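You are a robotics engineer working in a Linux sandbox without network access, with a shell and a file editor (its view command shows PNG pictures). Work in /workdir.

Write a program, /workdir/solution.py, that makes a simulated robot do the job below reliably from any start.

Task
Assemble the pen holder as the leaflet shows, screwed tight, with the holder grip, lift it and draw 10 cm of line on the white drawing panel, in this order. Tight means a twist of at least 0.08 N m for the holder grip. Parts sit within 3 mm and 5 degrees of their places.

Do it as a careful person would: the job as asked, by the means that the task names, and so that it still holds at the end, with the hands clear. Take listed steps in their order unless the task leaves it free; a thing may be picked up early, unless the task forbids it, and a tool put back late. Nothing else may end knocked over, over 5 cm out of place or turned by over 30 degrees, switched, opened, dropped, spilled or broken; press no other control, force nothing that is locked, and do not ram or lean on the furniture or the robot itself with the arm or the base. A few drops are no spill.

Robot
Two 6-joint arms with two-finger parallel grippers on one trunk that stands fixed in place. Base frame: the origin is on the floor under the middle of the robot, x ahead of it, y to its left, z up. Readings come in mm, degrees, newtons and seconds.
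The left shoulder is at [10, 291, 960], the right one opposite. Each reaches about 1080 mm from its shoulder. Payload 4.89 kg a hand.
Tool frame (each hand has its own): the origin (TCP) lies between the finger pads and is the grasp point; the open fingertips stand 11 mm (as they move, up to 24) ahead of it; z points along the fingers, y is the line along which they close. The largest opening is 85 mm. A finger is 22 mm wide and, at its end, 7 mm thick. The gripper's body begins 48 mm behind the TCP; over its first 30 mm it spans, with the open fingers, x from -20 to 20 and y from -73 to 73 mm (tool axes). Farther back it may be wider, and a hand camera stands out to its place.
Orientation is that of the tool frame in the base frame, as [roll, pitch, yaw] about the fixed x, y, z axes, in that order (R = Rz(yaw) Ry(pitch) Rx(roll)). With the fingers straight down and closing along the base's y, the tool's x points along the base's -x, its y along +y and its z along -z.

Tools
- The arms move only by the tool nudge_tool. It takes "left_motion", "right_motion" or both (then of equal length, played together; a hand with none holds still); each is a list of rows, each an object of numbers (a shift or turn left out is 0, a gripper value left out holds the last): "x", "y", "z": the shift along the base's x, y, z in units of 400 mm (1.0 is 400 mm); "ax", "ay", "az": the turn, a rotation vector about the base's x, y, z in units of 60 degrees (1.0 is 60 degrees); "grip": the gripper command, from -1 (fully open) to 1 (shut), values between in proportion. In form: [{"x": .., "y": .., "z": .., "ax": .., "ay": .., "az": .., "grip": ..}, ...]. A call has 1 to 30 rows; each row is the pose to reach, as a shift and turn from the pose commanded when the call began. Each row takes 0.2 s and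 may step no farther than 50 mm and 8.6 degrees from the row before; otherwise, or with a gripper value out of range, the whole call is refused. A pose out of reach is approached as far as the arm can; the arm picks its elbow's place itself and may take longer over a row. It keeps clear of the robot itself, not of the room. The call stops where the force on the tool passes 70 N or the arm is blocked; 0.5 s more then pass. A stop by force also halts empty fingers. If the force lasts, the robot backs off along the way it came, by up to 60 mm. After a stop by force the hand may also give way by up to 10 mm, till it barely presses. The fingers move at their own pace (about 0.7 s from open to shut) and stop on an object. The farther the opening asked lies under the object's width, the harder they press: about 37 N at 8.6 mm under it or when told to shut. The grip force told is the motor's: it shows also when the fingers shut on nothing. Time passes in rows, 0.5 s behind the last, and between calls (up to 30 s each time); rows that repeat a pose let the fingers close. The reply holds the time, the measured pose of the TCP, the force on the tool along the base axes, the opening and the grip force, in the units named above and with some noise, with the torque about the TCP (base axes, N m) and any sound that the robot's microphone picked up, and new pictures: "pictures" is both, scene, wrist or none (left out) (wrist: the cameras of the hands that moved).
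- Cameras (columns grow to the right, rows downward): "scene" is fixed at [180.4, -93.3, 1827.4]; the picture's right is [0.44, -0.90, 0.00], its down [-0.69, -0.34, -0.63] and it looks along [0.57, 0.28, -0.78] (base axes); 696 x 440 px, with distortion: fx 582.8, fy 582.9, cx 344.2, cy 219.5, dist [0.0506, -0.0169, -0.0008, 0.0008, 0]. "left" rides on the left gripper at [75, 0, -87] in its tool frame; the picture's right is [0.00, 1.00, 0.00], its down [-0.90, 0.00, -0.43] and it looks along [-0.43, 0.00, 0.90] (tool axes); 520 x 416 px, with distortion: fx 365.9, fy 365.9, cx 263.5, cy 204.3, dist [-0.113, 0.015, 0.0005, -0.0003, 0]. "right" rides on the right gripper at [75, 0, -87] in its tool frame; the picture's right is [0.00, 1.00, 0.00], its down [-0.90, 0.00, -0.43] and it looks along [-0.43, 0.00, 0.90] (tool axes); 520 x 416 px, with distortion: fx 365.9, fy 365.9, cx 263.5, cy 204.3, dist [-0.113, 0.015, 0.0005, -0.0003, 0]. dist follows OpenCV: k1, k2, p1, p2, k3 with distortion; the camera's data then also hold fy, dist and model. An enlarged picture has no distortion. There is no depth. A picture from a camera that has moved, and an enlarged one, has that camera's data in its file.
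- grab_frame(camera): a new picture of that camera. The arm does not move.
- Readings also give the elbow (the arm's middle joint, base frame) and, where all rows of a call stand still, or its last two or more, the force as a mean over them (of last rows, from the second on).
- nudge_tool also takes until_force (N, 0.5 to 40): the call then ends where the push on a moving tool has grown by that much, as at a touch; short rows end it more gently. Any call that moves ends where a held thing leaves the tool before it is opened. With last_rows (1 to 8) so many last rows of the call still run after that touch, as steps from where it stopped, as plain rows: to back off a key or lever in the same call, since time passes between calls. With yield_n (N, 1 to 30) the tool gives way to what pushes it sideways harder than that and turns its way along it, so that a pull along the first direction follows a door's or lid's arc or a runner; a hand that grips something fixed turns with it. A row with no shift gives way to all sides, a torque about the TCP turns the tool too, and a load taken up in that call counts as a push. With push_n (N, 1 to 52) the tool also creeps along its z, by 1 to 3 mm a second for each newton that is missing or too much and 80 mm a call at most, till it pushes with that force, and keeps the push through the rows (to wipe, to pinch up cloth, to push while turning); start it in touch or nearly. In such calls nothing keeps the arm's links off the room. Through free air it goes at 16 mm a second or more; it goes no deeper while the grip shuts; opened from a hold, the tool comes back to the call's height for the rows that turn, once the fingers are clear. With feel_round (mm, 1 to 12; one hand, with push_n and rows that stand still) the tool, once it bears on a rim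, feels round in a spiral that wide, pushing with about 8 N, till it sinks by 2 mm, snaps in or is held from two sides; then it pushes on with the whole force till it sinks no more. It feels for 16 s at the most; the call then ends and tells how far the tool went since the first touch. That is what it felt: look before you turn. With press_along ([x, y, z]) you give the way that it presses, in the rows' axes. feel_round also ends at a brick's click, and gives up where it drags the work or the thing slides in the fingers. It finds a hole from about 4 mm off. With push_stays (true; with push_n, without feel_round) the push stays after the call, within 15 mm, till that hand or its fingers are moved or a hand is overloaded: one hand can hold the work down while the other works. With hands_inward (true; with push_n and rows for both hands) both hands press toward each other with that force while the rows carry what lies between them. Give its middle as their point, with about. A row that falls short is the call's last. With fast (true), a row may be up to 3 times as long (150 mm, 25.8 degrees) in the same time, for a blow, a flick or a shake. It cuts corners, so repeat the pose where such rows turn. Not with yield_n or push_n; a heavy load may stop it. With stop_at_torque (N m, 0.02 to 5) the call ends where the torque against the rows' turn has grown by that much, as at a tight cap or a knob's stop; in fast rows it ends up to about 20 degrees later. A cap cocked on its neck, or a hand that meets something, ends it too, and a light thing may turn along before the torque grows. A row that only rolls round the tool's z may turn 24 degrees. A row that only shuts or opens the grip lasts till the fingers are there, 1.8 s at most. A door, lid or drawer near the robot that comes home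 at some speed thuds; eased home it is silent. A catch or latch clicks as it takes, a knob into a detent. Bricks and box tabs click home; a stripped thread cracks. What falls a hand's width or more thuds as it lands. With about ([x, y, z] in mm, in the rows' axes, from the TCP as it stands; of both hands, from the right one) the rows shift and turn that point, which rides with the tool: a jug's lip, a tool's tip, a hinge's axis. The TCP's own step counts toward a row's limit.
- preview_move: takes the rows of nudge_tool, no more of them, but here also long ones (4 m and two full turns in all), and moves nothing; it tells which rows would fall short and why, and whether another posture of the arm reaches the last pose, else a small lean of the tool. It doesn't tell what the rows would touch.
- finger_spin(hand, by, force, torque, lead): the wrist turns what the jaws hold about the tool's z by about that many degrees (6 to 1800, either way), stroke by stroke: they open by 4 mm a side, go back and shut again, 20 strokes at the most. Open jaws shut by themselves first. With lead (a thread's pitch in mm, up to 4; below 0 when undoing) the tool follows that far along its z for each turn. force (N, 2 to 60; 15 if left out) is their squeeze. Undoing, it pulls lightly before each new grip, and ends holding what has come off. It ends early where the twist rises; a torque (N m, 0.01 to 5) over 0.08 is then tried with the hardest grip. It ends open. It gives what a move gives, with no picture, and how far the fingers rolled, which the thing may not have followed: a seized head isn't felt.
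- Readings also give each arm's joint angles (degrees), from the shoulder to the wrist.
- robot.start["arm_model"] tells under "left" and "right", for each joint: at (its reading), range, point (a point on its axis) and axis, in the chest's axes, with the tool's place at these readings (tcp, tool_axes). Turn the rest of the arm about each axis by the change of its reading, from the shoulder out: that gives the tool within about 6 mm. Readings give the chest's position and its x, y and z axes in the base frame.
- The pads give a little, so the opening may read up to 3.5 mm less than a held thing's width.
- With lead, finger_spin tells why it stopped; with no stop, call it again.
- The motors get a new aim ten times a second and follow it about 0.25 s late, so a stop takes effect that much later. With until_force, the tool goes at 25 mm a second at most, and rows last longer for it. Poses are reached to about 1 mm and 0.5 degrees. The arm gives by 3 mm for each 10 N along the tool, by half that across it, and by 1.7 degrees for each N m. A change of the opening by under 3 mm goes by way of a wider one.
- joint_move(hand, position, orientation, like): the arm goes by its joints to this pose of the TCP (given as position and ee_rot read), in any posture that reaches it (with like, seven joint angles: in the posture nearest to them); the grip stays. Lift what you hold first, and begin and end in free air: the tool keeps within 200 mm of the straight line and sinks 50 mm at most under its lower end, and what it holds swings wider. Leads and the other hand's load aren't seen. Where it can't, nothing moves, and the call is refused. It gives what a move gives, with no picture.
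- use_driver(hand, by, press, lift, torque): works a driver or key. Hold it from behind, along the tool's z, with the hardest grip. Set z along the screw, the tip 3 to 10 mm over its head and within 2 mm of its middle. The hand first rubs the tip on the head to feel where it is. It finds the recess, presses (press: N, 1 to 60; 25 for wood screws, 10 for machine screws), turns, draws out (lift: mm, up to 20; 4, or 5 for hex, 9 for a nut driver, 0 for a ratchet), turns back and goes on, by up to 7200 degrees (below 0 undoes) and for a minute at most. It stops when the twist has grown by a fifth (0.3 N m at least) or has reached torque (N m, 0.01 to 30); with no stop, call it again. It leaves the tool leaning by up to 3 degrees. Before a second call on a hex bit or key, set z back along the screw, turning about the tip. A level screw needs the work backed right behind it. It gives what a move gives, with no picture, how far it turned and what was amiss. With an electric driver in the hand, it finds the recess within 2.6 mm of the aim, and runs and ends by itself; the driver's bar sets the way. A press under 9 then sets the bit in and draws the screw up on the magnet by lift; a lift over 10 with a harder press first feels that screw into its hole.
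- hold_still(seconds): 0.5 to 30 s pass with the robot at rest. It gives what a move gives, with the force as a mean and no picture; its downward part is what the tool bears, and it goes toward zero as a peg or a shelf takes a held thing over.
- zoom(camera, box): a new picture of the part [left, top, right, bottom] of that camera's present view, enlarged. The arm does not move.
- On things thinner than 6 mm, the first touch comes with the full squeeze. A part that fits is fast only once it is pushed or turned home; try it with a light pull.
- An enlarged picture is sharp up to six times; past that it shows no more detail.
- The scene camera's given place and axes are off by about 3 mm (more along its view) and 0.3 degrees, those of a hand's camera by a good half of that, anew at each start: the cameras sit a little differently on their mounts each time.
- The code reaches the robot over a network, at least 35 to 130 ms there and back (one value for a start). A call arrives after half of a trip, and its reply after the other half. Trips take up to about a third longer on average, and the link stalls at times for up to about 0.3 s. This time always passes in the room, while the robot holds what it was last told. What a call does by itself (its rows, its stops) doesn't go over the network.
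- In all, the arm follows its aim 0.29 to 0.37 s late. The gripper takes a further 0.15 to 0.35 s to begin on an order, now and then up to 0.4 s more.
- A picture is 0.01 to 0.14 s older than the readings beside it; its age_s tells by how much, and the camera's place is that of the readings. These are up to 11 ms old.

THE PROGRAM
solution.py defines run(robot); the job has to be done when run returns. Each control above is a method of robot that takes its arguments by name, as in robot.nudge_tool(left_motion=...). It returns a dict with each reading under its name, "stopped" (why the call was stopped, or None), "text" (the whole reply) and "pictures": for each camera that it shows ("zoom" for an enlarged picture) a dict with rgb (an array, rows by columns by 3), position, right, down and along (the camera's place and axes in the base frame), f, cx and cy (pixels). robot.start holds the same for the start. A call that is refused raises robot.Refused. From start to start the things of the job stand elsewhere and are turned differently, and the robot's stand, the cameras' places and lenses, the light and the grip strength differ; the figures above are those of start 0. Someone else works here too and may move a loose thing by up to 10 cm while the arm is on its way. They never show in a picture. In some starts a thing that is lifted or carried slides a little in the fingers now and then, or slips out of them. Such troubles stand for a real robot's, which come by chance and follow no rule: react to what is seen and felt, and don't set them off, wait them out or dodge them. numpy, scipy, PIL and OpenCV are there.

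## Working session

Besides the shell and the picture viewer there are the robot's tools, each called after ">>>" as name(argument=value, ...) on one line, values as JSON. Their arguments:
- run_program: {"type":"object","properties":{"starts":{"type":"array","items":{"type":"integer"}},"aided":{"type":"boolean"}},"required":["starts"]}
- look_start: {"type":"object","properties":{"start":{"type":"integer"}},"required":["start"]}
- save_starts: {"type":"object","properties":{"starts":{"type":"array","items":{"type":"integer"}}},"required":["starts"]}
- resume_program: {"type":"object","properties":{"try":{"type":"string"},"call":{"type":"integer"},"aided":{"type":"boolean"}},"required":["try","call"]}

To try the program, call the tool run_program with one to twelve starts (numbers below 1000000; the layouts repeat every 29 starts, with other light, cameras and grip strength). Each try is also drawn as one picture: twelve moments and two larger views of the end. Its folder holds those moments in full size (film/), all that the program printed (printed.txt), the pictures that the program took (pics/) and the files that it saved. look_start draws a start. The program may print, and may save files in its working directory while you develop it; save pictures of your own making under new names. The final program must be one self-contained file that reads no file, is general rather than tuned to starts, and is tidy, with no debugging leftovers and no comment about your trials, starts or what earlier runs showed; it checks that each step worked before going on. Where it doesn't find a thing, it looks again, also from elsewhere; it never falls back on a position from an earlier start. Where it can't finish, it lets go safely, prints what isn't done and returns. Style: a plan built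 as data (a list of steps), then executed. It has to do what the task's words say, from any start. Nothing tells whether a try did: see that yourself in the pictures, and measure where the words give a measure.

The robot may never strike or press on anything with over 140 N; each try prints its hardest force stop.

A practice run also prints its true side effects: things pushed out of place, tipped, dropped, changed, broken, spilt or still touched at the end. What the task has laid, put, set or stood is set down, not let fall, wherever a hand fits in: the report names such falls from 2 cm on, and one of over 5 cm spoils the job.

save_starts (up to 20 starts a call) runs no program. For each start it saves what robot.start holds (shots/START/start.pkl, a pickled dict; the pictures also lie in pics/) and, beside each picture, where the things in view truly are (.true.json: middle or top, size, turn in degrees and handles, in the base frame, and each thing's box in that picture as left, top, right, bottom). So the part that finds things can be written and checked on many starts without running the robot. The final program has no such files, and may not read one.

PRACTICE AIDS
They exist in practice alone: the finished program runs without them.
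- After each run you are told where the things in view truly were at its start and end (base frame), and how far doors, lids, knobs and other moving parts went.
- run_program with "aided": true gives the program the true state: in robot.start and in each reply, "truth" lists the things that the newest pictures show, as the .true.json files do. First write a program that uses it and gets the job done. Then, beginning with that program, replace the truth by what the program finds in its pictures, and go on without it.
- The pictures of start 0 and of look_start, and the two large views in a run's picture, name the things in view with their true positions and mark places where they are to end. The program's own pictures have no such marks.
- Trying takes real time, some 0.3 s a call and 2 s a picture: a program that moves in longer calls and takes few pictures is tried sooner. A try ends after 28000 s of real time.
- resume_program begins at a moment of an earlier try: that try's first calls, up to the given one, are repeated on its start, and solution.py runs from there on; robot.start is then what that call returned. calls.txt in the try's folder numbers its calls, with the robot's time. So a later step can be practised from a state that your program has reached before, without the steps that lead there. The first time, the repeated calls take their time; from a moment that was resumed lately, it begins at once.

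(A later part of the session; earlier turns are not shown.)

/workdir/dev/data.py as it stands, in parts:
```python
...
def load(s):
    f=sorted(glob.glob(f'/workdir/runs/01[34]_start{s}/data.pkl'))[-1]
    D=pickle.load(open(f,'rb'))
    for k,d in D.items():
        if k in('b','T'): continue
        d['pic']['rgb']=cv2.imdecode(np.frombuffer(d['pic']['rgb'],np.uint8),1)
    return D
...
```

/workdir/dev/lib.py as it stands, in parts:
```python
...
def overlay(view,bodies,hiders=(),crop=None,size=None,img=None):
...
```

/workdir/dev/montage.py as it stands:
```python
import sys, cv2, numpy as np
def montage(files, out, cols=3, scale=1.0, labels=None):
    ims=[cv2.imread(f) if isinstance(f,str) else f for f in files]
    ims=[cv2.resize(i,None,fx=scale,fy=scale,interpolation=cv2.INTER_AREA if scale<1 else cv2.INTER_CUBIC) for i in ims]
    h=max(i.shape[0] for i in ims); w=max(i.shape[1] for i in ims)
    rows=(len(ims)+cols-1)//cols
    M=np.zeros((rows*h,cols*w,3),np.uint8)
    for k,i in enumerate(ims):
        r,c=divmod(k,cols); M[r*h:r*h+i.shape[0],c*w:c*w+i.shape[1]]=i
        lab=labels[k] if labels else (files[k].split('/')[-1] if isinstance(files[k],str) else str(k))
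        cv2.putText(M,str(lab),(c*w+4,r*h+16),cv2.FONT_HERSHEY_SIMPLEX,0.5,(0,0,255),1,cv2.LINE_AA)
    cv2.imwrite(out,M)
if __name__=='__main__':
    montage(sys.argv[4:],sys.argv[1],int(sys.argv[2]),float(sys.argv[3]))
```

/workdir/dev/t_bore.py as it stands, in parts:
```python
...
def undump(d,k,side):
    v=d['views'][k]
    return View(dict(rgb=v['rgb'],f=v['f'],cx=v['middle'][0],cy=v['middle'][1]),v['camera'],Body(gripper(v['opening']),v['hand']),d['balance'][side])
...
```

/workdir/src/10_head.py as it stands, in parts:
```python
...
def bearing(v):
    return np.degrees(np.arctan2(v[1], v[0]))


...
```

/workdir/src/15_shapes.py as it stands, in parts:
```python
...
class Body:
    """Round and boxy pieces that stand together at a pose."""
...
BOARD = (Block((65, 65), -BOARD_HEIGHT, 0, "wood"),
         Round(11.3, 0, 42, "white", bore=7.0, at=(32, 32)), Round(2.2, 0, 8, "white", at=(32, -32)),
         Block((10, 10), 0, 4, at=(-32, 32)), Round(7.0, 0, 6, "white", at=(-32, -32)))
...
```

```bash
cd /workdir; ls runs/020_start1 runs/020_start1/* | head -80; cut -c1-330 runs/020_start1/log.txt | head -90
```

```text
runs/020_start1/calls.txt
runs/020_start1/dump.pkl
runs/020_start1/film.png
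runs/020_start1/log.txt
runs/020_start1/ov_01_confirm.jpg
runs/020_start1/ov_02_pick_up.jpg
runs/020_start1/ov_03_hold.jpg
runs/020_start1/ov_04_confirm.jpg
runs/020_start1/ov_05_sight_on_barrel.jpg
runs/020_start1/ov_06_confirm.jpg
runs/020_start1/ov_07_confirm.jpg
runs/020_start1/ov_08_confirm.jpg
runs/020_start1/ov_09_confirm.jpg
runs/020_start1/ov_10_confirm.jpg
runs/020_start1/ov_11_confirm.jpg
runs/020_start1/ov_12_confirm.jpg
runs/020_start1/ov_13_confirm.jpg
runs/020_start1/ov_14_confirm.jpg
runs/020_start1/ov_15_confirm.jpg
runs/020_start1/ov_16_confirm.jpg
runs/020_start1/ov_17_confirm.jpg
runs/020_start1/ov_18_confirm.jpg
runs/020_start1/ov_19_confirm.jpg
runs/020_start1/ov_20_confirm.jpg
runs/020_start1/ov_21_confirm.jpg
runs/020_start1/ov_22_confirm.jpg
runs/020_start1/ov_23_confirm.jpg
runs/020_start1/ov_24_confirm.jpg
runs/020_start1/ov_25_confirm.jpg
runs/020_start1/ov_26_confirm.jpg
runs/020_start1/ov_27_confirm.jpg
runs/020_start1/ov_28_pick_up.jpg
runs/020_start1/ov_29_sight_on_barrel.jpg
runs/020_start1/ov_30_confirm.jpg
runs/020_start1/ov_31_confirm.jpg
runs/020_start1/ov_32_confirm.jpg
runs/020_start1/ov_33_confirm.jpg
runs/020_start1/ov_34_confirm.jpg
runs/020_start1/ov_35_confirm.jpg
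runs/020_start1/ov_36_confirm.jpg
runs/020_start1/ov_37_confirm.jpg
runs/020_start1/ov_38_confirm.jpg
runs/020_start1/ov_39_confirm.jpg
runs/020_start1/ov_40_confirm.jpg
runs/020_start1/ov_41_confirm.jpg
runs/020_start1/ov_42_confirm.jpg
runs/020_start1/ov_43_confirm.jpg
runs/020_start1/ov_44_confirm.jpg
runs/020_start1/ov_45_confirm.jpg
runs/020_start1/ov_46_confirm.jpg
runs/020_start1/ov_47_confirm.jpg
runs/020_start1/ov_48_confirm.jpg
runs/020_start1/ov_49_confirm.jpg
runs/020_start1/ov_50_confirm.jpg
runs/020_start1/ov_51_sight_on_barrel.jpg
runs/020_start1/ov_52_confirm.jpg
runs/020_start1/printed.txt
runs/020_start1/solution.py

runs/020_start1:
calls.txt
dump.pkl
film
film.png
log.txt
ov_01_confirm.jpg
ov_02_pick_up.jpg
ov_03_hold.jpg
ov_04_confirm.jpg
ov_05_sight_on_barrel.jpg
ov_06_confirm.jpg
ov_07_confirm.jpg
ov_08_confirm.jpg
ov_09_confirm.jpg
ov_10_confirm.jpg
ov_11_confirm.jpg
ov_12_confirm.jpg
ov_13_confirm.jpg
ov_14_confirm.jpg
ov_15_confirm.jpg
2   fit calibrate e 0.67 c 0.0 moved [-0.07, -1.79, -3.02] tilt 155.0
4   fit calibrate e 0.65 c 0.0 moved [-0.83, -0.65, 0.56] tilt 155.1
4 barrel [788.44, -21.44, 1037.72] 0.52 0.78
4 board [834.74, -197.46, 903.72] 0.45 0.79
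4 panel [850.89, 222.14, 886.72] 0.73 0.89
26   fit sight_mouth e 0.9 c 0.81 moved [1.15, 0.84, -1.38] tilt 0.0
26   fit sight_mouth e 0.9 c 0.02 moved [0.17, 0.05, 0.0] tilt 0.0
26   fit sight_mouth e 0.85 c 0.88 moved [-0.17, -0.13, 0.0] tilt 0.0
26 mouth True [789.77, -20.56, 1036.34]
31 board [835.34, -196.74, 903.72] 0.62 0.86
31 find_part grip [([803.0, -229.0, 915.0], 0, 0.79, 0.87), ([804.0, -229.0, 915.0], 0, 0.79, 0.87), ([784.0, -155.0, 915.0], 0, 0.25, 0.09), ([786.0, -154.0, 915.0], 0, 0.19, 0.1)]
31 find_part weight [([787.0, -145.0, 904.0], 98, 0.33, 0.59), ([783.0, -147.0, 902.0], 71, 0.36, 0.44)]
31 find_part spacer [([724.0, -212.0, 877.0], 18, 0.39, 0.91), ([788.0, -110.0, 886.0], 90, 0.25, 0.95), ([921.0, -308.0, 886.0], 90, 0.23, 0.95), ([796.0, -100.0, 888.0], 0, 0.14, 0.93)]
31 find_part refill [([868.0, -164.0, 955.0], 0, 0.64, 0.71)]
31   fit confirm e 0.67 c 0.82 moved [-0.03, 0.04, 0.0] tilt 0.0
31 located refill [867.18, -164.63, 955.75] axis [0.0, 0.0, 1.0] true ([868.0, -164.0, 955.0], 0)
31 grasp refill right cost 0.93 at [856.4, -171.27, 1012.12] z [0.49, 0.3, -0.82] tilt 35.0 True heading 38.69 margin 34.35 open 21.0
48   fit pick_up e 0.82 c 0.85 moved [0.37, -0.17, 0.0] tilt 0.0
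57   settled [-0.35, -0.21, -0.32]
59   follow right True None short by [-1.66, 0.54, 0.02] F [-0.5, -0.2, 0.1] T [0.0, 0.02, 0.0] w 21.6 {'until_force': 6}
60   grip 0 11.6
64   fit sight_mouth e 0.84 c 0.76 moved [-0.15, -0.08, -0.08] tilt 0.0
64   fit sight_mouth e 0.81 c 0.25 moved [0.04, 0.11, 0.0] tilt 0.0
64   fit sight_mouth e 0.85 c 0.87 moved [-0.1, -0.08, 0.02] tilt 0.0
64 mouth True [789.65, -20.53, 1036.25]
64   fit sight_hold e 0.67 c 0.87 moved [-0.19, 0.21, -0.86] tilt 0.28
64   fit sight_hold e 0.67 c 0.87 moved [-0.15, 0.15, -0.87] tilt 0.24
64 hold refill foot [764.07, -38.71, 1048.11] centre [764.29, -38.82, 1098.11] tilt 0.28 true ([765.0, -39.0, 1097.0], 0)
71   settled [0.3, -0.14, -0.42]
77   follow right True None short by [-0.34, 0.24, -0.34] F [0.4, 0.6, -0.5] T [-0.02, 0.0, -0.02] w 11.6 {'until_force': 5}
83   sunk refill [[57.0, 55.0, 68.0], [65.0, 62.0, 77.0]] 255.0
83 seated refill (np.float64(0.0), np.float64(0.0), np.float64(0.0)) true ([790.0, -20.0, 951.0], 0)
88 board [834.82, -196.78, 903.72] 0.58 0.86
88 find_part grip [([803.0, -229.0, 915.0], 0, 0.81, 0.88), ([803.0, -229.0, 915.0], 0, 0.81, 0.88), ([784.0, -155.0, 914.0], 0, 0.26, 0.08)]
88 find_part weight [([782.0, -146.0, 908.0], 90, 0.24, 0.55)]
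88 find_part spacer [([726.0, -212.0, 879.0], 24, 0.35, 0.93), ([762.0, -249.0, 886.0], 90, 0.21, 0.95), ([761.0, -185.0, 886.0], 90, 0.18, 0.95), ([762.0, -155.0, 886.0], 90, 0.15, 0.95)]
88   fit confirm e 0.65 c 0.77 moved [-0.0, -0.08, 0.0] tilt 31.0
88 located spacer [725.46, -213.53, 873.1] axis [-0.51, 0.02, 0.86] true ([868.0, -228.0, 910.0], 0)
88 grasp spacer right cost 1000.0
105 grasp spacer right cost 1000.0
114 grasp spacer right cost 1000.0
114 grasp spacer left cost 1000.0
114 RAISE no hand can get at the spacer
127   sunk refill [[63.0, 61.0, 76.0], [71.0, 69.0, 84.0]] 255.0
127   fit sight_on_barrel e 0.18 c 0.9 moved [-0.25, -0.2, -0.0] tilt 1.44
127 seated spacer None true ([868.0, -228.0, 910.0], 0)
133 board [834.99, -196.98, 903.72] 0.56 0.88
133 find_part grip [([803.0, -229.0, 914.0], 0, 0.83, 0.88), ([804.0, -229.0, 914.0], 0, 0.83, 0.88), ([786.0, -155.0, 915.0], 0, 0.15, 0.1)]
133 find_part weight [([786.0, -145.0, 911.0], 123, 0.41, 0.64)]
133 find_part spacer [([725.0, -212.0, 877.0], 22, 0.42, 0.92), ([799.0, -109.0, 886.0], 90, 0.29, 0.95), ([813.0, -90.0, 884.0], 11, 0.2, 0.94), ([762.0, -168.0, 886.0], 90, 0.19, 0.94)]
133   fit confirm e 0.49 c 0.86 moved [-0.02, 0.39, 0.0] tilt 22.34
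133   fit confirm e 0.15 c 0.91 moved [-0.02, 0.22, 0.0] tilt 90.0
133   fit confirm e 0.05 c 0.88 moved [1.14, -0.14, 0.0] tilt 10.85
133   fit confirm e 0.13 c 0.9 moved [-0.07, -0.19, 0.0] tilt 90.0
133   fit confirm e 0.06 c 0.9 moved [-0.18, -0.23, 0.0] tilt 90.0
150 board [835.05, -196.31, 903.72] 0.56 0.88
150 find_part grip [([803.0, -228.0, 914.0], 0, 0.77, 0.89), ([803.0, -228.0, 914.0], 0, 0.77, 0.89), ([788.0, -147.0, 911.0], 28, 0.27, 0.07), ([784.0, -142.0, 915.0], 0, 0.22, 0.07)]
150 find_part weight [([786.0, -144.0, 901.0], 105, 0.33, 0.57), ([781.0, -150.0, 908.0], 90, 0.25, 0.47)]
150 find_part spacer [([796.0, -118.0, 886.0], 90, 0.23, 0.95), ([742.0, -282.0, 888.0], 0, 0.16, 0.94), ([763.0, -231.0, 886.0], 90, 0.15, 0.94), ([769.0, -313.0, 888.0], 0, 0.13, 0.93)]
150   fit confirm e 0.04 c 0.91 moved [0.0, 0.07, 0.0] tilt 90.0
150   fit confirm e 0.04 c 0.87 moved [-0.08, 0.1, 0.0] tilt 0.0
150   fit confirm e 0.13 c 0.9 moved [-0.48, -0.11, 0.0] tilt 90.0
150   fit confirm e 0.12 c 0.88 moved [0.25, 0.41, 0.0] tilt 0.0
150   fit confirm e 0.08 c 0.87 moved [0.11, -0.17, 0.0] tilt 0.0
165 board [835.05, -196.55, 903.72] 0.59 0.86
165 find_part grip [([804.0, -228.0, 914.0], 0, 0.8, 0.88), ([804.0, -228.0, 914.0], 0, 0.8, 0.88), ([783.0, -155.0, 911.0], 6, 0.29, 0.11)]
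165 find_part weight [([783.0, -147.0, 899.0], 72, 0.38, 0.66)]
165 find_part spacer [([726.0, -212.0, 878.0], 19, 0.38, 0.93), ([762.0, -167.0, 886.0], 90, 0.26, 0.95), ([761.0, -196.0, 886.0], 90, 0.25, 0.95), ([923.0, -309.0, 886.0], 90, 0.19, 0.95)]
165   fit confirm e 0.51 c 0.87 moved [-0.37, -0.06, 0.0] tilt 18.68
165   fit confirm e 0.12 c 0.91 moved [0.02, 0.15, 0.0] tilt 90.0
165   fit confirm e 0.13 c 0.91 moved [0.15, 0.03, 0.0] tilt 90.0
165   fit confirm e 0.19 c 0.91 moved [0.02, -0.14, 0.0] tilt 90.0
165   fit confirm e 0.15 c 0.89 moved [-0.1, -0.2, 0.0] tilt 0.0
189 board [835.6, -196.29, 903.72] 0.55 0.91
189 find_part grip [([804.0, -228.0, 914.0], 0, 0.75, 0.9), ([804.0, -228.0, 914.0], 0, 0.74, 0.9)]
189 find_part weight []
189 find_part spacer [([909.0, -186.0, 886.0], 90, 0.29, 0.95), ([906.0, -300.0, 886.0], 90, 0.2, 0.95), ([908.0, -164.0, 886.0], 90, 0.15, 0.95), ([905.0, -169.0, 884.0], 20, 0.16, 0.86)]
189   fit confirm e -0.06 c 0.9 moved [-0.14, 0.08, 0.0] tilt 90.0
189   fit confirm e 0.06 c 0.9 moved [0.08, 0.04, 0.0] tilt 90.0
189   fit confirm e -0.07 c 0.9 moved [-0.04, -0.05, 0.0] tilt 90.0
189   fit confirm e 0.13 c 0.72 moved [0.01, -0.07, 0.0] tilt 20.08
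189   fit confirm e 0.18 c 0.87 moved [-0.07, 0.04, 0.0] tilt 0.0
204 find_part grip [([803.0, -228.0, 914.0], 0, 0.74, 0.92), ([803.0, -228.0, 914.0], 0, 0.74, 0.92), ([782.0, -143.0, 915.0], 0, 0.29, 0.13), ([776.0, -144.0, 915.0], 0, 0.14, 0.13)]
204 find_part weight [([786.0, -147.0, 908.0], 90, 0.2, 0.55), ([792.0, -143.0, 908.0], 90, 0.19, 0.52)]
204 find_part spacer [([705.0, -275.0, 875.0], 14, 0.57, 0.91), ([683.0, -178.0, 886.0], 90, 0.55, 0.95), ([698.0, -230.0, 886.0], 90, 0.43, 0.95), ([698.0, -115.0, 886.0], 90, 0.41, 0.95)]
204   fit confirm e 0.47 c 0.83 moved [-0.12, 0.07, 0.0] tilt 14.18
204   fit confirm e 0.56 c 0.9 moved [0.45, -0.42, 0.0] tilt 90.0
204 located spacer [682.76, -178.63, 886.15] axis [1.0, 0.06, 0.0] true ([868.0, -228.0, 910.0], 0)
204 grasp spacer right cost 44.13 at [665.99, -179.65, 906.46] z [0.71, 0.04, -0.71] tilt 45.0 True heading 38.7 margin 50.37 open 21.0
220   fit pick_up e 0.21 c 0.89 moved [0.26, -3.71, 0.0] tilt 90.0
```

```bash
cd /workdir; /usr/bin/env python3 dev/montage.py /tmp/m.png 2 1.0 runs/020_start1/ov_04_confirm.jpg runs/020_start1/ov_27_confirm.jpg runs/020_start1/ov_01_confirm.jpg runs/020_start1/ov_26_confirm.jpg; cat dev/t_bore.py | head -40; cat dev/lib.py dev/data.py; ls dev
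```

```text
import glob,pickle,sys
exec(open('/workdir/dev/lib.py').read())
def undump(d,k,side):
    v=d['views'][k]
    return View(dict(rgb=v['rgb'],f=v['f'],cx=v['middle'][0],cy=v['middle'][1]),v['camera'],Body(gripper(v['opening']),v['hand']),d['balance'][side])
if __name__=='__main__':
  ims=[];labs=[]
  for f in sorted(glob.glob('/workdir/runs/019*/dump.pkl')):
    D=[d for d in pickle.load(open(f,'rb')) if d['tag']=='peer']
    for n,d in enumerate(D[:4]):
        v=undump(d,0,'right'); m=d['mouth']
        out=[]
        for part in (REFILL,SPACER,WEIGHT):
            r=fit(Body(part.pieces,(m+part.seat*UP,I3)),[v],[.6,.6,2,0,0,0],(m,I3),[Body(BARREL,(m,I3))])
            out.append('%.2f/%.2f/%+.1f'%(r.edge,r.colour,r.body.pose[0][2]-m[2]-part.seat))
        print(f.split('/')[-2],n,*out)
        ims.append(overlay(v,[],crop=(m,10),size=160)); labs.append(f.split('/')[-2][9:]+' '+str(n))
  montage(ims,'/tmp/m.png',7,1,labs)
import glob,sys
sys.path.insert(0,'/workdir/dev')
exec(''.join(open(f).read() for f in sorted(glob.glob('/workdir/src/*.py'))))
from data import load,STARTS
from montage import montage
def mkview(d,mount=None,balance=(1,1,1)):
    mount=mount or (CAMERA_AT,CAMERA_AXES)
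    return View(d['pic'],compose(d['pose'],mount),Body(gripper(d['w']),d['pose']),balance)
def overlay(view,bodies,hiders=(),crop=None,size=None,img=None):
    im=np.ascontiguousarray((view.rgb if img is None else img)[...,::-1].astype(np.uint8)); k=1; o=np.zeros(2)
    if crop is not None:
        c,r=crop; o=view.pixels(c)-r*view.scale(c); k=size/(2*r*view.scale(c))
        im=cv2.warpAffine(im,np.array([[k,0,-k*o[0]],[0,k,-k*o[1]]]),(size,size),flags=cv2.INTER_CUBIC)
    for b in bodies:
        for v,pts,n,l in Outline(b,[view],hiders).edges:
            for q in (view.pixels(b.pose[0]+pts@b.pose[1].T)-o)*k:
                cv2.circle(im,tuple(int(round(x*16)) for x in q),16,(0,255,0),-1,cv2.LINE_AA,4)
    return im
I3=np.eye(3)
NOHAND=Body((Block((1,1),-500,-499),),(np.zeros(3),I3))
_mc={}
def mounts(s,D):
    import os,pickle
    f=f'/tmp/mount{s}.pkl'
    if not os.path.exists(f):
        out={}
        for side in ('left','right'):
            v=View(D['survey_'+side]['pic'],(CAMERA_AT,CAMERA_AXES),NOHAND,(1,1,1))
            m=fit(Body(OPEN_PADS,(np.zeros(3),I3)),[v],[2,2,3,.1,.1,.1],pivot=(CAMERA_AT,I3))
            px=v.rgb.reshape(-1,3); px=px[(px.max(1)<245)&(px.min(1)>40)]
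            g=np.exp(-np.median(np.log(px/px[:,1:2]),0))
            out[side]=(compose(inverse(m.body.pose),(CAMERA_AT,CAMERA_AXES)),g)
        pickle.dump(out,open(f,'wb'))
    return pickle.load(open(f,'rb'))
def views(s):
    D=load(s); M=mounts(s,D)
    return D,{k:mkview(d,*M[d['side']]) for k,d in D.items() if k not in('b','T')}
NAMES={'refill':REFILL,'spacer':SPACER,'weight':WEIGHT,'grip':GRIP}
import pickle,glob,cv2,numpy as np
def load(s):
    f=sorted(glob.glob(f'/workdir/runs/01[34]_start{s}/data.pkl'))[-1]
    D=pickle.load(open(f,'rb'))
    for k,d in D.items():
        if k in('b','T'): continue
        d['pic']['rgb']=cv2.imdecode(np.frombuffer(d['pic']['rgb'],np.uint8),1)
    return D
STARTS=sorted(int(f.split('_start')[1].split('/')[0]) for f in glob.glob('/workdir/runs/01[34]_start*/data.pkl'))
am.py
arm2.py
base.py
build.sh
cam.py
collect.py
data.py
debug.py
ed.py
exp_common.py
kin.py
layouts.py
lib.py
m.png
montage.py
pre.py
t.py
t_bore.py
t_bore2.py
t_find.py
t_finger.py
t_model.py
t_panel.py
t_parts.py
t_plan.py
```

View /tmp/m.png

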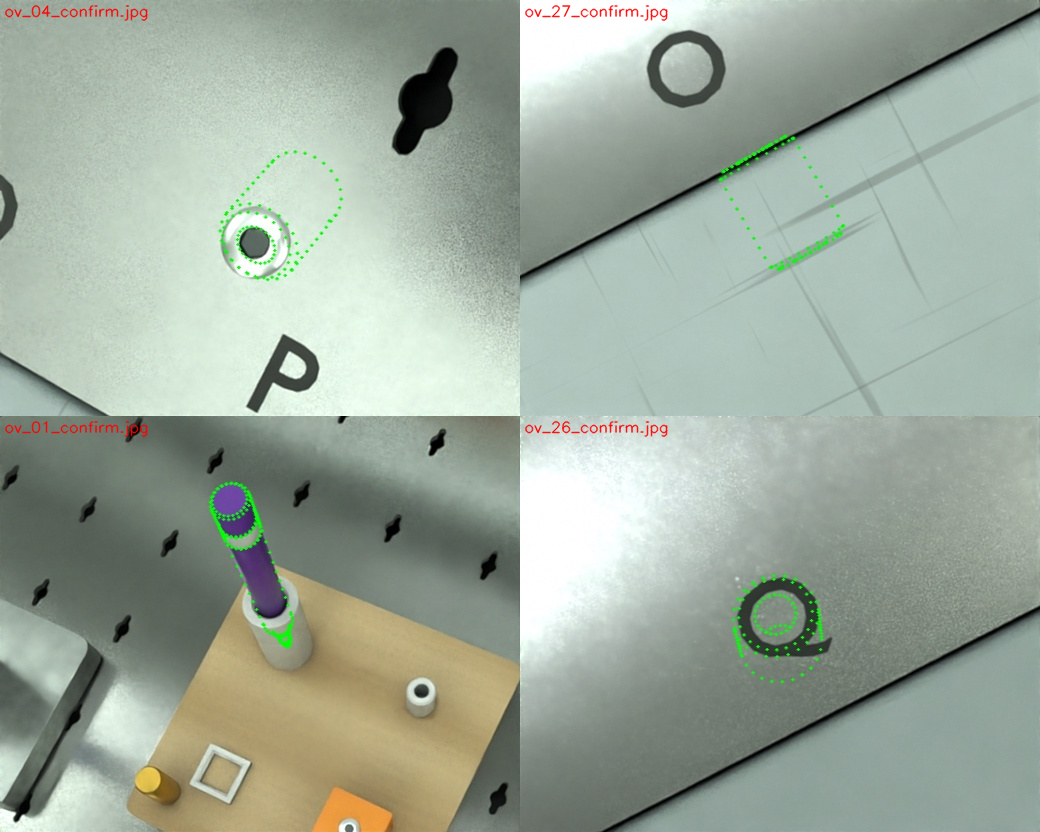

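```bash
cd /workdir; cat > dev/t_pair.py <<'EOF'
exec(open('/workdir/dev/t_bore.py').read().split("if __name__")[0])
ims=[];labs=[]
for s in (1,27,5,16):
    D=[d for d in pickle.load(open(f'/workdir/runs/020_start{s}/dump.pkl','rb')) if d['tag']=='pair']
    d=D[1]
    for k in (0,1):
        v=undump(d,k,'right')
        ims.append(overlay(v,[Body(BOARD,d['board'])])); labs.append(f'{s} {k}')
    print(s,d['board'][0],bearing(d['board'][1][:,0]),[(t['name'],t['centre']) for t in d['truth'] if t['name'].startswith('ph')])
montage(ims,'/tmp/m.png',4,0.9,labs)
EOF
python3 dev/t_pair.py
```

```text
1 [ 834.81997344 -196.78159592  903.71919906] 0.07696780107516664 []
27 [734.79521277 -55.05113096 903.20724335] 13.848609573214338 []
5 [ 857.88928321 -160.63215333  901.66264784] -6.627328492475497 []
16 [766.56321798 -37.14245987 901.71271548] 15.44603899852826 []
```

View /tmp/m.png

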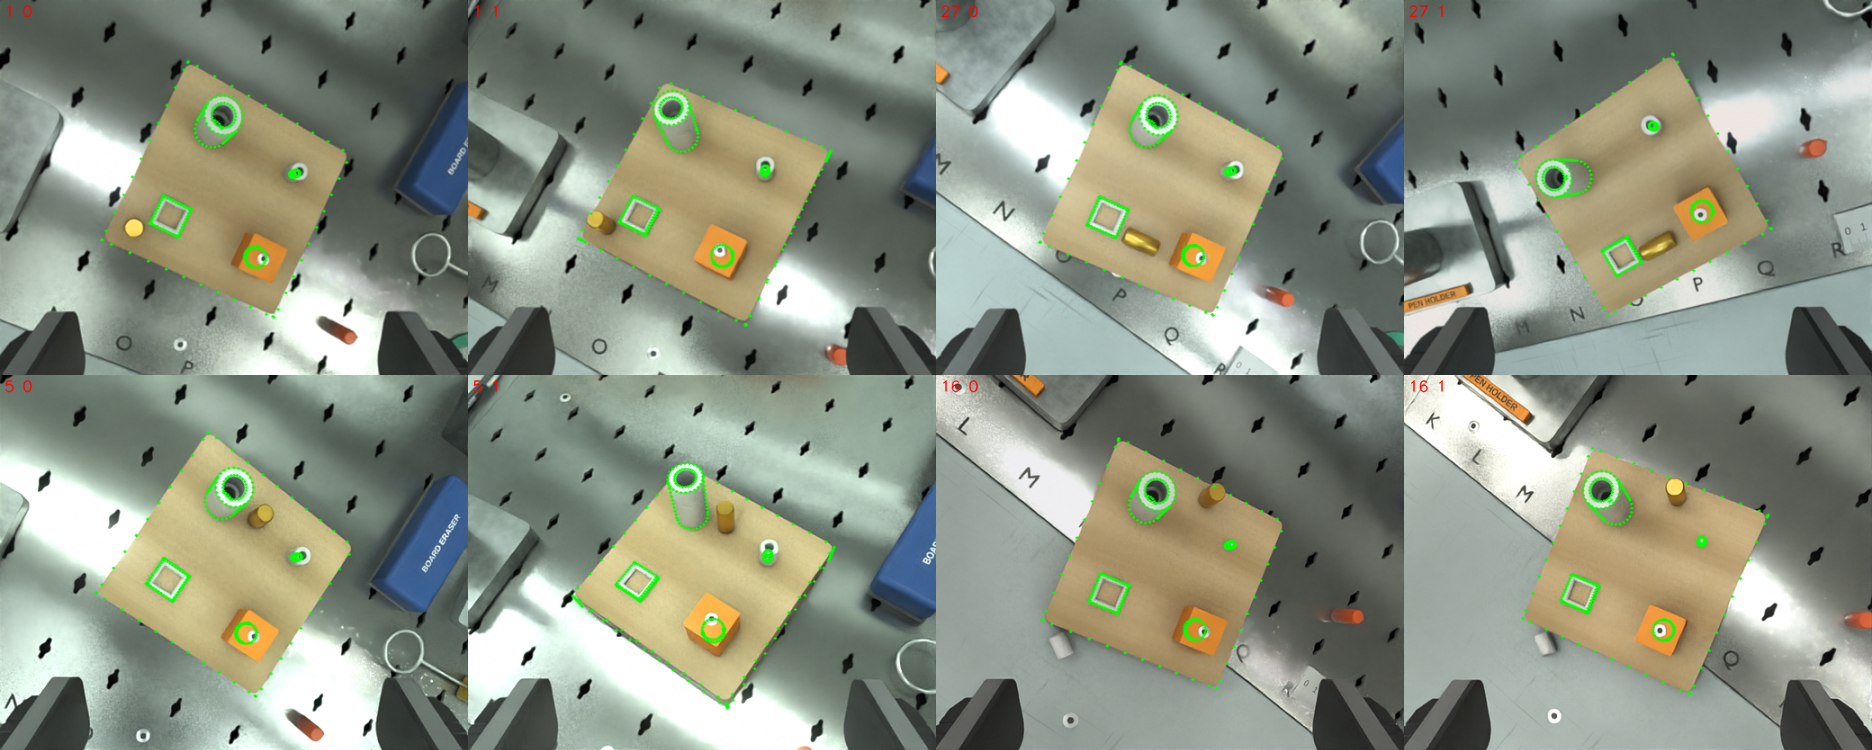

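```bash
cd /workdir; grep -v "find_part\|fit sight_mouth\|settled\|twist\|^[0-9]* board" runs/020_start16/log.txt | cut -c1-260 | sed -n 1,110p
```

```text
2   fit calibrate e 0.65 c 0.0 moved [0.64, -0.63, -1.52] tilt 155.09
4   fit calibrate e 0.68 c 0.0 moved [0.63, -1.2, -2.73] tilt 155.0
4 barrel [841.68, 128.94, 1035.71] 0.45 0.76
4 panel [905.73, 375.8, 884.71] 0.68 0.89
26 mouth True [839.97, 129.75, 1036.48]
31   fit confirm e 0.74 c 0.62 moved [-0.12, -0.07, 0.0] tilt 0.0
31 located refill [788.71, 2.32, 954.64] axis [0.0, 0.0, 1.0] true ([789.0, 2.0, 955.0], 0)
31 grasp refill right cost 4.11 at [776.99, -6.39, 1011.25] z [0.57, 0.42, -0.71] tilt 45.0 True heading 45.18 margin 30.06 open 21.0
48   fit pick_up e 0.84 c 0.65 moved [0.51, 0.01, 0.0] tilt 0.0
57   follow right True None short by [-0.88, -0.31, 0.45] F [-0.7, -0.5, -0.4] T [-0.01, -0.03, -0.04] w 21.0 {'until_force': 6}
58   grip 0 12.4
62 mouth True [839.66, 129.64, 1035.72]
62   fit sight_hold e 0.67 c 0.73 moved [-0.57, 0.8, 0.86] tilt 0.49
62   fit sight_hold e 0.67 c 0.73 moved [-0.58, 0.81, 0.87] tilt 0.5
62 hold refill foot [808.89, 98.0, 1048.53] centre [809.07, 97.61, 1098.53] tilt 0.49 true ([809.0, 98.0, 1098.0], 0)
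74   follow right True None short by [-0.02, 0.18, 0.29] F [0.3, -0.5, -0.3] T [-0.03, -0.03, -0.03] w 12.4 {'until_force': 5}
80   sunk refill [[44.0, 42.0, 51.0], [53.0, 49.0, 60.0]] 251.0
80 seated refill (np.float64(0.0), np.float64(0.0), np.float64(0.0)) true ([840.0, 130.0, 951.0], 0)
85   fit confirm e 0.67 c 0.91 moved [0.04, -0.2, 0.0] tilt 90.0
85 located spacer [678.73, -12.36, 885.34] axis [0.48, 0.88, 0.0] true ([679.0, -12.0, 886.0], 90)
85 grasp spacer right cost 1000.0
102 grasp spacer right cost 1000.0
109 grasp spacer right cost 69.65 at [674.08, -14.2, 904.89] z [0.0, 0.0, -1.0] tilt 90.0 True heading None margin 110.58 open 27.53
109 grasp spacer left cost 69.65 at [674.08, -14.2, 904.89] z [0.0, 0.0, -1.0] tilt 90.0 True heading None margin 135.3 open 27.53
119   fit pick_up e 0.78 c 0.91 moved [1.2, 0.33, 0.0] tilt 90.0
128   follow right True None short by [-0.4, -0.36, 0.11] F [-0.5, 0.1, 0.3] T [-0.01, -0.02, 0.02] w 27.8 {'until_force': 6}
129   grip 0 0.0
129 RAISE the fingers did not get hold of the spacer
143   sunk refill [[51.0, 47.0, 58.0], [59.0, 55.0, 67.0]] 255.0
143   fit sight_on_barrel e 0.0 c 0.9 moved [0.09, 0.05, 0.46] tilt 1.54
143 seated spacer None true ([620.0, 57.0, 886.0], 90)
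148   fit confirm e 0.57 c 0.84 moved [0.02, -0.1, 0.0] tilt 15.95
148 located spacer [755.1, -124.57, 874.03] axis [0.26, -0.08, 0.96] true ([620.0, 57.0, 886.0], 90)
148 grasp spacer right cost 1000.0
163 grasp spacer right cost 1000.0
170 grasp spacer right cost 1000.0
170 grasp spacer left cost 1000.0
170 RAISE no hand can get at the spacer
182   sunk refill [[50.0, 46.0, 57.0], [58.0, 54.0, 66.0]] 255.0
182   fit sight_on_barrel e -0.0 c 0.9 moved [0.01, 0.01, 0.34] tilt 2.62
182 seated spacer None true ([620.0, 57.0, 886.0], 90)
188   fit confirm e 0.75 c 0.91 moved [-0.1, 0.08, 0.0] tilt 90.0
188 located spacer [619.14, 56.97, 885.67] axis [0.48, 0.88, 0.0] true ([620.0, 57.0, 886.0], 90)
188 grasp spacer right cost 38.39 at [626.03, 69.48, 907.21] z [-0.12, -0.23, -0.97] tilt 75.0 True heading 55.18 margin 35.09 open 21.0
201   fit pick_up e 0.76 c 0.91 moved [0.19, -0.18, 0.0] tilt 90.0
207   follow right True None short by [-0.38, 0.04, -0.09] F [-0.8, 0.2, -0.7] T [0.05, 0.01, 0.05] w 21.0 {'until_force': 6}
209   grip 0 10.8
215 mouth True [839.46, 129.09, 1035.58]
215   fit sight_hold e 0.69 c 0.91 moved [0.71, 0.61, -0.37] tilt 1.2
215   fit sight_hold e 0.69 c 0.91 moved [0.64, 0.66, -0.36] tilt 1.23
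215 hold spacer foot [805.92, 80.08, 1047.23] centre [805.78, 79.98, 1055.22] tilt 1.2 true ([805.0, 80.0, 1056.0], 180)
221   follow right True None short by [0.05, 0.32, -0.54] F [-0.1, 0.3, 0.9] T [0.0, 0.01, 0.02] w 10.8 {'until_force': 5}
228   sunk spacer [[87.0, 90.0, 86.0], [58.0, 53.0, 64.0]] 255.0
228 seated spacer (np.float64(0.0), np.float64(0.0), np.float64(0.0)) true ([840.0, 130.0, 1009.0], 180)
232   fit confirm e 0.82 c 0.67 moved [-0.07, -0.1, 0.0] tilt 0.0
232 located weight [819.67, -27.46, 913.54] axis [0.0, 0.0, 1.0] true ([820.0, -27.0, 914.0], 0)
232 grasp weight right cost 0.79 at [809.21, -34.59, 935.91] z [0.47, 0.32, -0.82] tilt 35.0 True heading 45.16 margin 27.35 open 21.0
238   fit pick_up e 0.84 c 0.85 moved [0.51, -0.34, 0.0] tilt 0.0
246   follow right True None short by [-0.12, -1.37, 0.85] F [0.3, 0.2, 0.8] T [-0.02, -0.01, 0.02] w 20.6 {'until_force': 6}
247   grip 0 12.0
251 mouth True [839.82, 129.54, 1035.6]
251   fit sight_hold e 0.76 c 0.87 moved [0.54, 0.54, 0.33] tilt 0.7
251   fit sight_hold e 0.72 c 0.83 moved [0.11, 0.2, -3.07] tilt 1.11
251 hold weight foot [818.88, 108.63, 1048.39] centre [818.73, 108.6, 1060.39] tilt 0.7 true ([819.0, 109.0, 1061.0], 1)
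260   follow right True None short by [0.85, 0.2, 0.32] F [0.2, 0.4, -1.6] T [0.03, 0.01, -0.03] w 12.0 {'until_force': 5}
266   sunk None [[255.0, 231.0, 111.0], [255.0, 232.0, 114.0]] 255.0
266   fit sight_on_barrel e 0.38 c 0.64 moved [0.23, 0.15, 0.15] tilt 1.5
266 seated weight None true ([840.0, 130.0, 1029.0], 0)
266 RAISE the weight is not in its place
268   sunk None [[253.0, 223.0, 107.0], [253.0, 225.0, 110.0]] 255.0
268   fit sight_on_barrel e 0.37 c 0.67 moved [0.25, 0.14, 0.17] tilt 1.91
268 seated weight None true ([840.0, 130.0, 1029.0], 0)
354   fit confirm e 0.56 c 0.34 moved [0.04, -0.13, 0.0] tilt 76.1
367   fit confirm e 0.28 c 0.9 moved [0.15, 0.02, 0.0] tilt 95.92
367   fit confirm e 0.37 c 0.93 moved [-0.15, 0.15, 0.0] tilt 90.0
367   fit confirm e 0.54 c 0.32 moved [-0.42, -0.19, 0.0] tilt 17.94
367   fit confirm e 0.46 c 0.9 moved [-0.74, 0.21, 0.0] tilt 96.77
367   fit confirm e 0.28 c 0.79 moved [0.58, 0.01, 0.0] tilt 90.0
375   fit confirm e 0.55 c 0.38 moved [-0.11, -0.4, 0.0] tilt 82.67
388 RAISE the weight is not to be seen
405   sunk None [[238.0, 212.0, 103.0], [238.0, 210.0, 101.0]] 255.0
405   fit sight_on_barrel e 0.42 c 0.73 moved [0.46, 0.38, -0.05] tilt 3.49
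405 seated weight (np.float64(1.1), np.float64(3.5), np.float64(-10.4)) true ([840.0, 130.0, 1029.0], 0)
410   fit confirm e 0.88 c 0.95 moved [-0.1, -0.15, 0.0] tilt 0.0
410 located grip [744.58, -76.69, 913.54] axis [0.0, 0.0, 1.0] true ([745.0, -76.0, 914.0], 0)
410 grasp grip right cost 16.5 at [741.27, -64.82, 932.36] z [0.15, -0.55, -0.82] tilt 35.0 True heading 45.17 margin 62.66 open 34.0
421   fit pick_up e 0.82 c 0.95 moved [0.15, 0.35, 0.0] tilt 0.0
430   follow right True None short by [0.24, 0.22, -0.62] F [-0.3, 0.1, 0.2] T [-0.03, 0.01, -0.02] w 33.9 {'until_force': 6}
431   grip 0 24.8
442 mouth True [839.92, 129.76, 1035.77]
442   fit sight_hold e 0.77 c 0.92 moved [-0.18, 0.05, 0.49] tilt 0.79
442   fit sight_hold e 0.77 c 0.91 moved [-0.18, -0.08, 0.53] tilt 0.78
442 hold grip foot [818.04, 106.98, 1047.86] centre [818.21, 106.93, 1060.36] tilt 0.79 true ([818.0, 107.0, 1061.0], 0)
448   follow right True None short by [1.37, 1.25, -0.87] F [-0.4, 0.1, 2.4] T [0.03, -0.01, -0.01] w 24.8 {'until_force': 5}
454   sunk None [[192.0, 195.0, 187.0], [89.0, 96.0, 89.0]] 255.0
454   fit sight_on_barrel e 0.79 c 0.95 moved [0.26, -0.04, 0.01] tilt 0.58
454 seated grip (np.float64(0.4), np.float64(0.6), np.float64(44.5)) true ([840.0, 130.0, 1043.0], 0)
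461 strokes 12 -85.41 49.59
469   follow left True None short by [-0.18, 0.66, 0.96] F [0.0, -0.1, -0.2] T [-0.01, -0.01, 0.0] w 52.4 {'until_force': 6}
478   follow left True None short by [0.02, 0.36, 0.72] F [-0.1, 0.6, -0.3] T [0.0, 0.02, 0.02] w 25.2 {'stop_at_torque': 0.1}
490   follow left True None short by [0.02, 0.46, 0.24] F [0.0, 0.8, -0.1] T [-0.05, 0.02, 0.0] w 25.4 {'stop_at_torque': 0.1}
502   follow left True None short by [0.22, -0.24, 0.17] F [0.1, 0.5, 1.6] T [0.02, 0.05, 0.0] w 25.3 {'stop_at_torque': 0.1}
514   follow left True None short by [-0.08, -0.04, -0.31] F [-0.6, -0.4, 3.9] T [0.02, 0.06, 0.02] w 25.1 {'stop_at_torque': 0.1}
526   follow left True None short by [0.32, 0.06, -0.18] F [-0.3, -0.5, 0.2] T [0.05, -0.02, 0.01] w 25.2 {'stop_at_torque': 0.1}
538   follow left True None short by [-0.48, -0.04, -0.16] F [0.6, 0.8, -0.3] T [0.01, 0.07, 0.0] w 24.5 {'stop_at_torque': 0.1}
549   follow left True None short by [0.02, -0.04, 0.07] F [1.1, -1.0, 0.4] T [0.05, -0.04, 0.01] w 25.4 {'stop_at_torque': 0.1}
561   follow left True None short by [-0.28, 0.26, -0.11] F [-1.1, -0.7, 0.1] T [0.01, 0.04, 0.05] w 24.8 {'stop_at_torque': 0.1}
574   follow left True None short by [-0.48, 0.36, 0.22] F [-0.7, 0.4, -0.1] T [-0.01, 0.0, 0.01] w 25.4 {'stop_at_torque': 0.1}
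586   follow left True None short by [0.02, -0.14, -0.36] F [-0.1, -0.3, 2.4] T [-0.01, 0.02, 0.01] w 25.3 {'stop_at_torque': 0.1}
598   follow left True None short by [-0.58, 0.26, 0.17] F [-0.5, 0.4, 0.6] T [-0.03, 0.06, 0.03] w 25.4 {'stop_at_torque': 0.1}
```

```bash
cd /workdir; grep -v "find_part\|fit sight_mouth\|settled\|twist\|^[0-9]* board" runs/020_start5/log.txt | cut -c1-260 | sed -n 25,70p
```

```text
119 mouth True [789.64, 30.02, 1035.55]
119   fit sight_hold e 0.7 c 0.9 moved [-0.85, -0.79, 0.95] tilt 1.08
119   fit sight_hold e 0.7 c 0.9 moved [-1.14, -0.55, 0.97] tilt 0.96
119 hold spacer foot [788.84, 29.84, 1058.36] centre [788.81, 29.7, 1066.36] tilt 1.08 true ([789.0, 30.0, 1066.0], 1)
122   follow right True None short by [-0.18, 0.03, 0.68] F [-0.4, 0.1, -0.4] T [0.0, 0.01, 0.03] w 11.7 {'until_force': 5}
133   sunk spacer [[100.0, 112.0, 103.0], [76.0, 77.0, 89.0]] 255.0
133 seated spacer (np.float64(0.0), np.float64(0.0), np.float64(0.0)) true ([790.0, 30.0, 1009.0], 0)
138   fit confirm e 0.81 c 0.76 moved [-0.03, -0.05, 0.0] tilt 0.0
138 located weight [895.44, -159.22, 913.4] axis [0.0, 0.0, 1.0] true ([895.0, -159.0, 914.0], 0)
138 grasp weight right cost 44.99 at [887.67, -168.99, 934.26] z [0.16, 0.2, -0.97] tilt 15.0 True heading 41.67 margin 0.28 open 21.0
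154   fit pick_up e 0.8 c 0.79 moved [-0.45, -0.21, 0.0] tilt 0.0
160   follow right True None short by [-0.45, -0.13, 0.42] F [-0.3, 0.4, -0.2] T [-0.01, 0.01, 0.0] w 21.0 {'until_force': 6}
162   grip 0 11.6
166 mouth True [789.81, 29.84, 1035.3]
166   fit sight_hold e 0.67 c 0.79 moved [-0.19, -0.31, -0.27] tilt 0.29
166   fit sight_hold e 0.52 c 0.75 moved [-0.68, -0.86, -4.35] tilt 1.07
166 hold weight foot [765.28, 8.26, 1046.99] centre [765.33, 8.28, 1058.99] tilt 0.29 true ([765.0, 8.0, 1060.0], 0)
171   follow right True None short by [-0.2, 0.56, -0.0] F [-0.3, 0.2, -0.3] T [0.0, 0.03, 0.03] w 11.6 {'until_force': 5}
178   sunk None [[255.0, 255.0, 175.0], [255.0, 255.0, 184.0]] 255.0
178   fit sight_on_barrel e 0.42 c 0.69 moved [-0.08, -0.15, -0.01] tilt 1.48
178 seated weight (np.float64(2.8), np.float64(1.5), np.float64(0.3)) true ([790.0, 30.0, 1029.0], 0)
178 RAISE the weight is not in its place
180   sunk None [[255.0, 255.0, 171.0], [255.0, 255.0, 178.0]] 255.0
180   fit sight_on_barrel e 0.41 c 0.72 moved [-0.06, -0.1, -0.02] tilt 0.54
180 seated weight (np.float64(2.7), np.float64(0.5), np.float64(11.4)) true ([790.0, 30.0, 1029.0], 0)
180 grasp weight right cost 17.1 at [780.11, 21.46, 1053.47] z [0.42, 0.38, -0.82] tilt 35.0 True heading 41.65 margin 47.39 open 21.0
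182   fit pick_up e 0.83 c 0.12 moved [0.18, 0.44, 0.0] tilt 0.54
189   follow right True None short by [-0.23, 0.43, 0.35] F [0.5, -0.1, -1.2] T [0.01, 0.01, -0.04] w 20.7 {'until_force': 6}
190   grip 0 15.9
190 RAISE the fingers did not get hold of the weight
196   sunk None [[255.0, 255.0, 173.0], [255.0, 255.0, 181.0]] 255.0
196   fit sight_on_barrel e 0.4 c 0.69 moved [-0.08, -0.11, -0.15] tilt 1.18
196 seated weight None true ([790.0, 30.0, 1029.0], 0)
280   fit confirm e 0.57 c 0.51 moved [0.03, -0.06, 0.0] tilt 79.78
280 located weight [825.63, 356.91, 889.28] axis [0.94, 0.3, 0.18] true ([790.0, 30.0, 1029.0], 0)
280 grasp weight right cost 1000.0
288 grasp weight right cost 1000.0
293 grasp weight right cost 1000.0
293 grasp weight left cost 62.53 at [820.89, 355.38, 911.05] z [0.48, 0.15, -0.87] tilt 109.78 True heading None margin 24.22 open 21.0
302   fit pick_up e 0.51 c 0.46 moved [-1.67, -0.24, 0.0] tilt 79.78
309   follow left True None short by [-0.17, 0.03, -0.03] F [0.1, -0.8, -0.3] T [0.01, 0.02, 0.02] w 20.7 {'until_force': 6}
310   grip 0 11.1
323   follow left True None short by [-0.58, -0.15, -0.79] F [-0.1, 0.2, 2.5] T [0.0, 0.02, 0.01] w 11.1 {'until_force': 4}
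328 set down {'refill': [790.0, 30.0, 1036.0], 'spacer': [790.0, 30.0, 1036.0], 'weight': [575.0, -10.0, 885.0]}
337   fit confirm e 0.53 c 0.6 moved [0.09, -0.01, 0.0] tilt 101.33
337   fit confirm e 0.52 c 0.58 moved [-0.05, -0.06, 0.0] tilt 90.0
```

```bash
cd /workdir; cat > dev/t_peer.py <<'EOF'
exec(open('/workdir/dev/t_bore.py').read().split("if __name__")[0])
ims=[];labs=[]
for f in sorted(glob.glob('/workdir/runs/0[12][09]_start*/dump.pkl')):
    D=[d for d in pickle.load(open(f,'rb')) if d['tag']=='peer']
    for d in D:
        T={t['name']:t for t in d['truth'] or []}
        w=[t for n,t in T.items() if 'weight' in n]
        g=[t for n,t in T.items() if 'grip' in n or 'cube' in n]
        if w and abs(w[0]['centre'][2]-1029)<3 and not (g and g[0]['centre'][2]>1000):
            for k,side in ((0,'right'),(1,'left')):
                v=undump(d,k,side); ims.append(overlay(v,[],crop=(d['mouth'],20),size=240)); labs.append(f.split('/')[-2])
            break
montage(ims,'/tmp/m.png',6,1,labs)
EOF
python3 dev/t_peer.py
```

```text
(no output)
```

View /tmp/m.png

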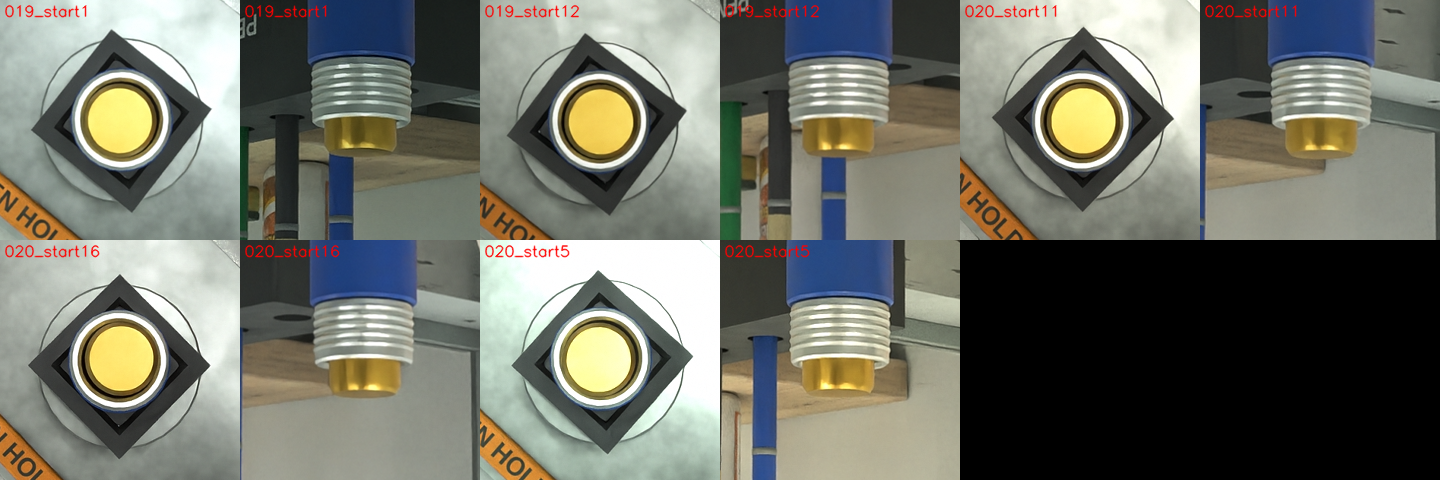

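```bash
cd /workdir; cat dev/layouts.py | head -30; python3 - <<'EOF'
import json,glob,collections,numpy as np
R=collections.defaultdict(list)
for s in range(29):
    T={}
    for f in glob.glob(f'/workdir/shots/{s}/pics/*.true.json'):
        d=json.load(open(f))
        for t in (d if isinstance(d,list) else d.get('things',[])): T[t['name']]=t
    b=[t for n,t in T.items() if 'barrel' in n]
    if not b: print(s,'no barrel',list(T)[:5]); continue
    b=np.array(b[0]['centre'],float)
    for n,t in T.items():
        c=np.array(t.get('centre',t.get('top')),float)
        R[n].append([c[0]-b[0],c[1]-b[1],c[2],*t.get('size',[0,0,0])[:3]])
for n,v in R.items():
    v=np.array(v); print('%-28s n=%d x %d..%d y %d..%d z %d..%d size %s'%(n,len(v),v[:,0].min(),v[:,0].max(),v[:,1].min(),v[:,1].max(),v[:,2].min(),v[:,2].max(),np.median(v[:,3:],0)))
EOF
```

```text
import json,glob,pickle,numpy as np
def truth(s):
    T={}
    for k in (s,s+29):
        for f in glob.glob(f'/workdir/shots/{k}/pics/*.true.json'):
            d=json.load(open(f))
            things=d['things'] if 'things' in d else next(v for v in d.values() if isinstance(v,list))
            for t in things: T.setdefault(t['name'],t)
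    return T
if __name__=='__main__':
    for s in range(29):
        T=truth(s); g=lambda n:(T[n]['centre'],T[n].get('yaw'),T[n].get('tilt')) if n in T else None
        b=np.array(T['white drawing panel']['centre'])[:2]+[-58,-237.5]
        print(s,b,*[f"{n.split()[-1]} {np.round(np.array(T[n]['centre'])-[*b,0]).astype(int).tolist()} {T[n]['yaw']:.0f}/{T[n]['tilt']}" if n in T else n+' ?' for n in ('pen holder parts board','spacer','brass weight','holder grip')])
0 no barrel ['felt refill', 'spacer', 'brass weight', 'holder grip', 'white drawing panel']
1 no barrel ['felt refill', 'spacer', 'brass weight', 'holder grip', 'white drawing panel']
2 no barrel ['felt refill', 'spacer', 'brass weight', 'holder grip', 'white drawing panel']
3 no barrel ['felt refill', 'spacer', 'brass weight', 'holder grip', 'white drawing panel']
4 no barrel ['felt refill', 'spacer', 'brass weight', 'holder grip', 'white drawing panel']
5 no barrel ['felt refill', 'spacer', 'brass weight', 'holder grip', 'white drawing panel']
8 no barrel ['felt refill', 'spacer', 'brass weight', 'holder grip', 'white drawing panel']
9 no barrel ['felt refill', 'spacer', 'brass weight', 'holder grip', 'white drawing panel']
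10 no barrel ['felt refill', 'spacer', 'brass weight', 'holder grip', 'white drawing panel']
12 no barrel ['felt refill', 'spacer', 'brass weight', 'holder grip', 'white drawing panel']
13 no barrel ['felt refill', 'spacer', 'brass weight', 'holder grip', 'white drawing panel']
16 no barrel ['felt refill', 'spacer', 'brass weight', 'holder grip', 'white drawing panel']
17 no barrel ['felt refill', 'spacer', 'brass weight', 'holder grip', 'white drawing panel']
18 no barrel ['felt refill', 'spacer', 'brass weight', 'holder grip', 'white drawing panel']
19 no barrel ['felt refill', 'spacer', 'brass weight', 'holder grip', 'white drawing panel']
20 no barrel ['felt refill', 'spacer', 'brass weight', 'holder grip', 'white drawing panel']
22 no barrel ['felt refill', 'spacer', 'brass weight', 'holder grip', 'white drawing panel']
23 no barrel ['felt refill', 'spacer', 'brass weight', 'holder grip', 'white drawing panel']
24 no barrel ['felt refill', 'spacer', 'brass weight', 'holder grip', 'white drawing panel']
25 no barrel ['felt refill', 'spacer', 'brass weight', 'holder grip', 'white drawing panel']
felt refill                  n=9 x -41..111 y -155..-113 z 955..955 size [ 12.  12. 100.]
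spacer                       n=9 x -64..96 y -212..-137 z 908..910 size [12. 12. 16.]
brass weight                 n=9 x -100..48 y -225..-116 z 908..914 size [12. 12. 24.]
holder grip                  n=9 x -115..34 y -224..-177 z 914..914 size [25. 25. 25.]
white drawing panel          n=9 x 58..58 y 237..238 z 884..884 size [303. 181.   2.]
holder barrel                n=9 x 0..0 y 0..0 z 975..975 size [ 20.  20. 122.]
assembly stand               n=5 x 0..0 y 0..0 z 917..917 size [110.  90.  74.]
pen holder parts board       n=3 x -72..-5 y -185..-146 z 912..912 size [130. 130.  64.]
main switch                  n=1 x -384..-384 y -50..-50 z 785..785 size [0. 0. 0.]
ruler                        n=2 x -68..-68 y -408..-408 z 882..882 size [200.  28.   4.]
pen cap                      n=2 x -10..-10 y -303..-303 z 893..893 size [13. 12. 27.]
```

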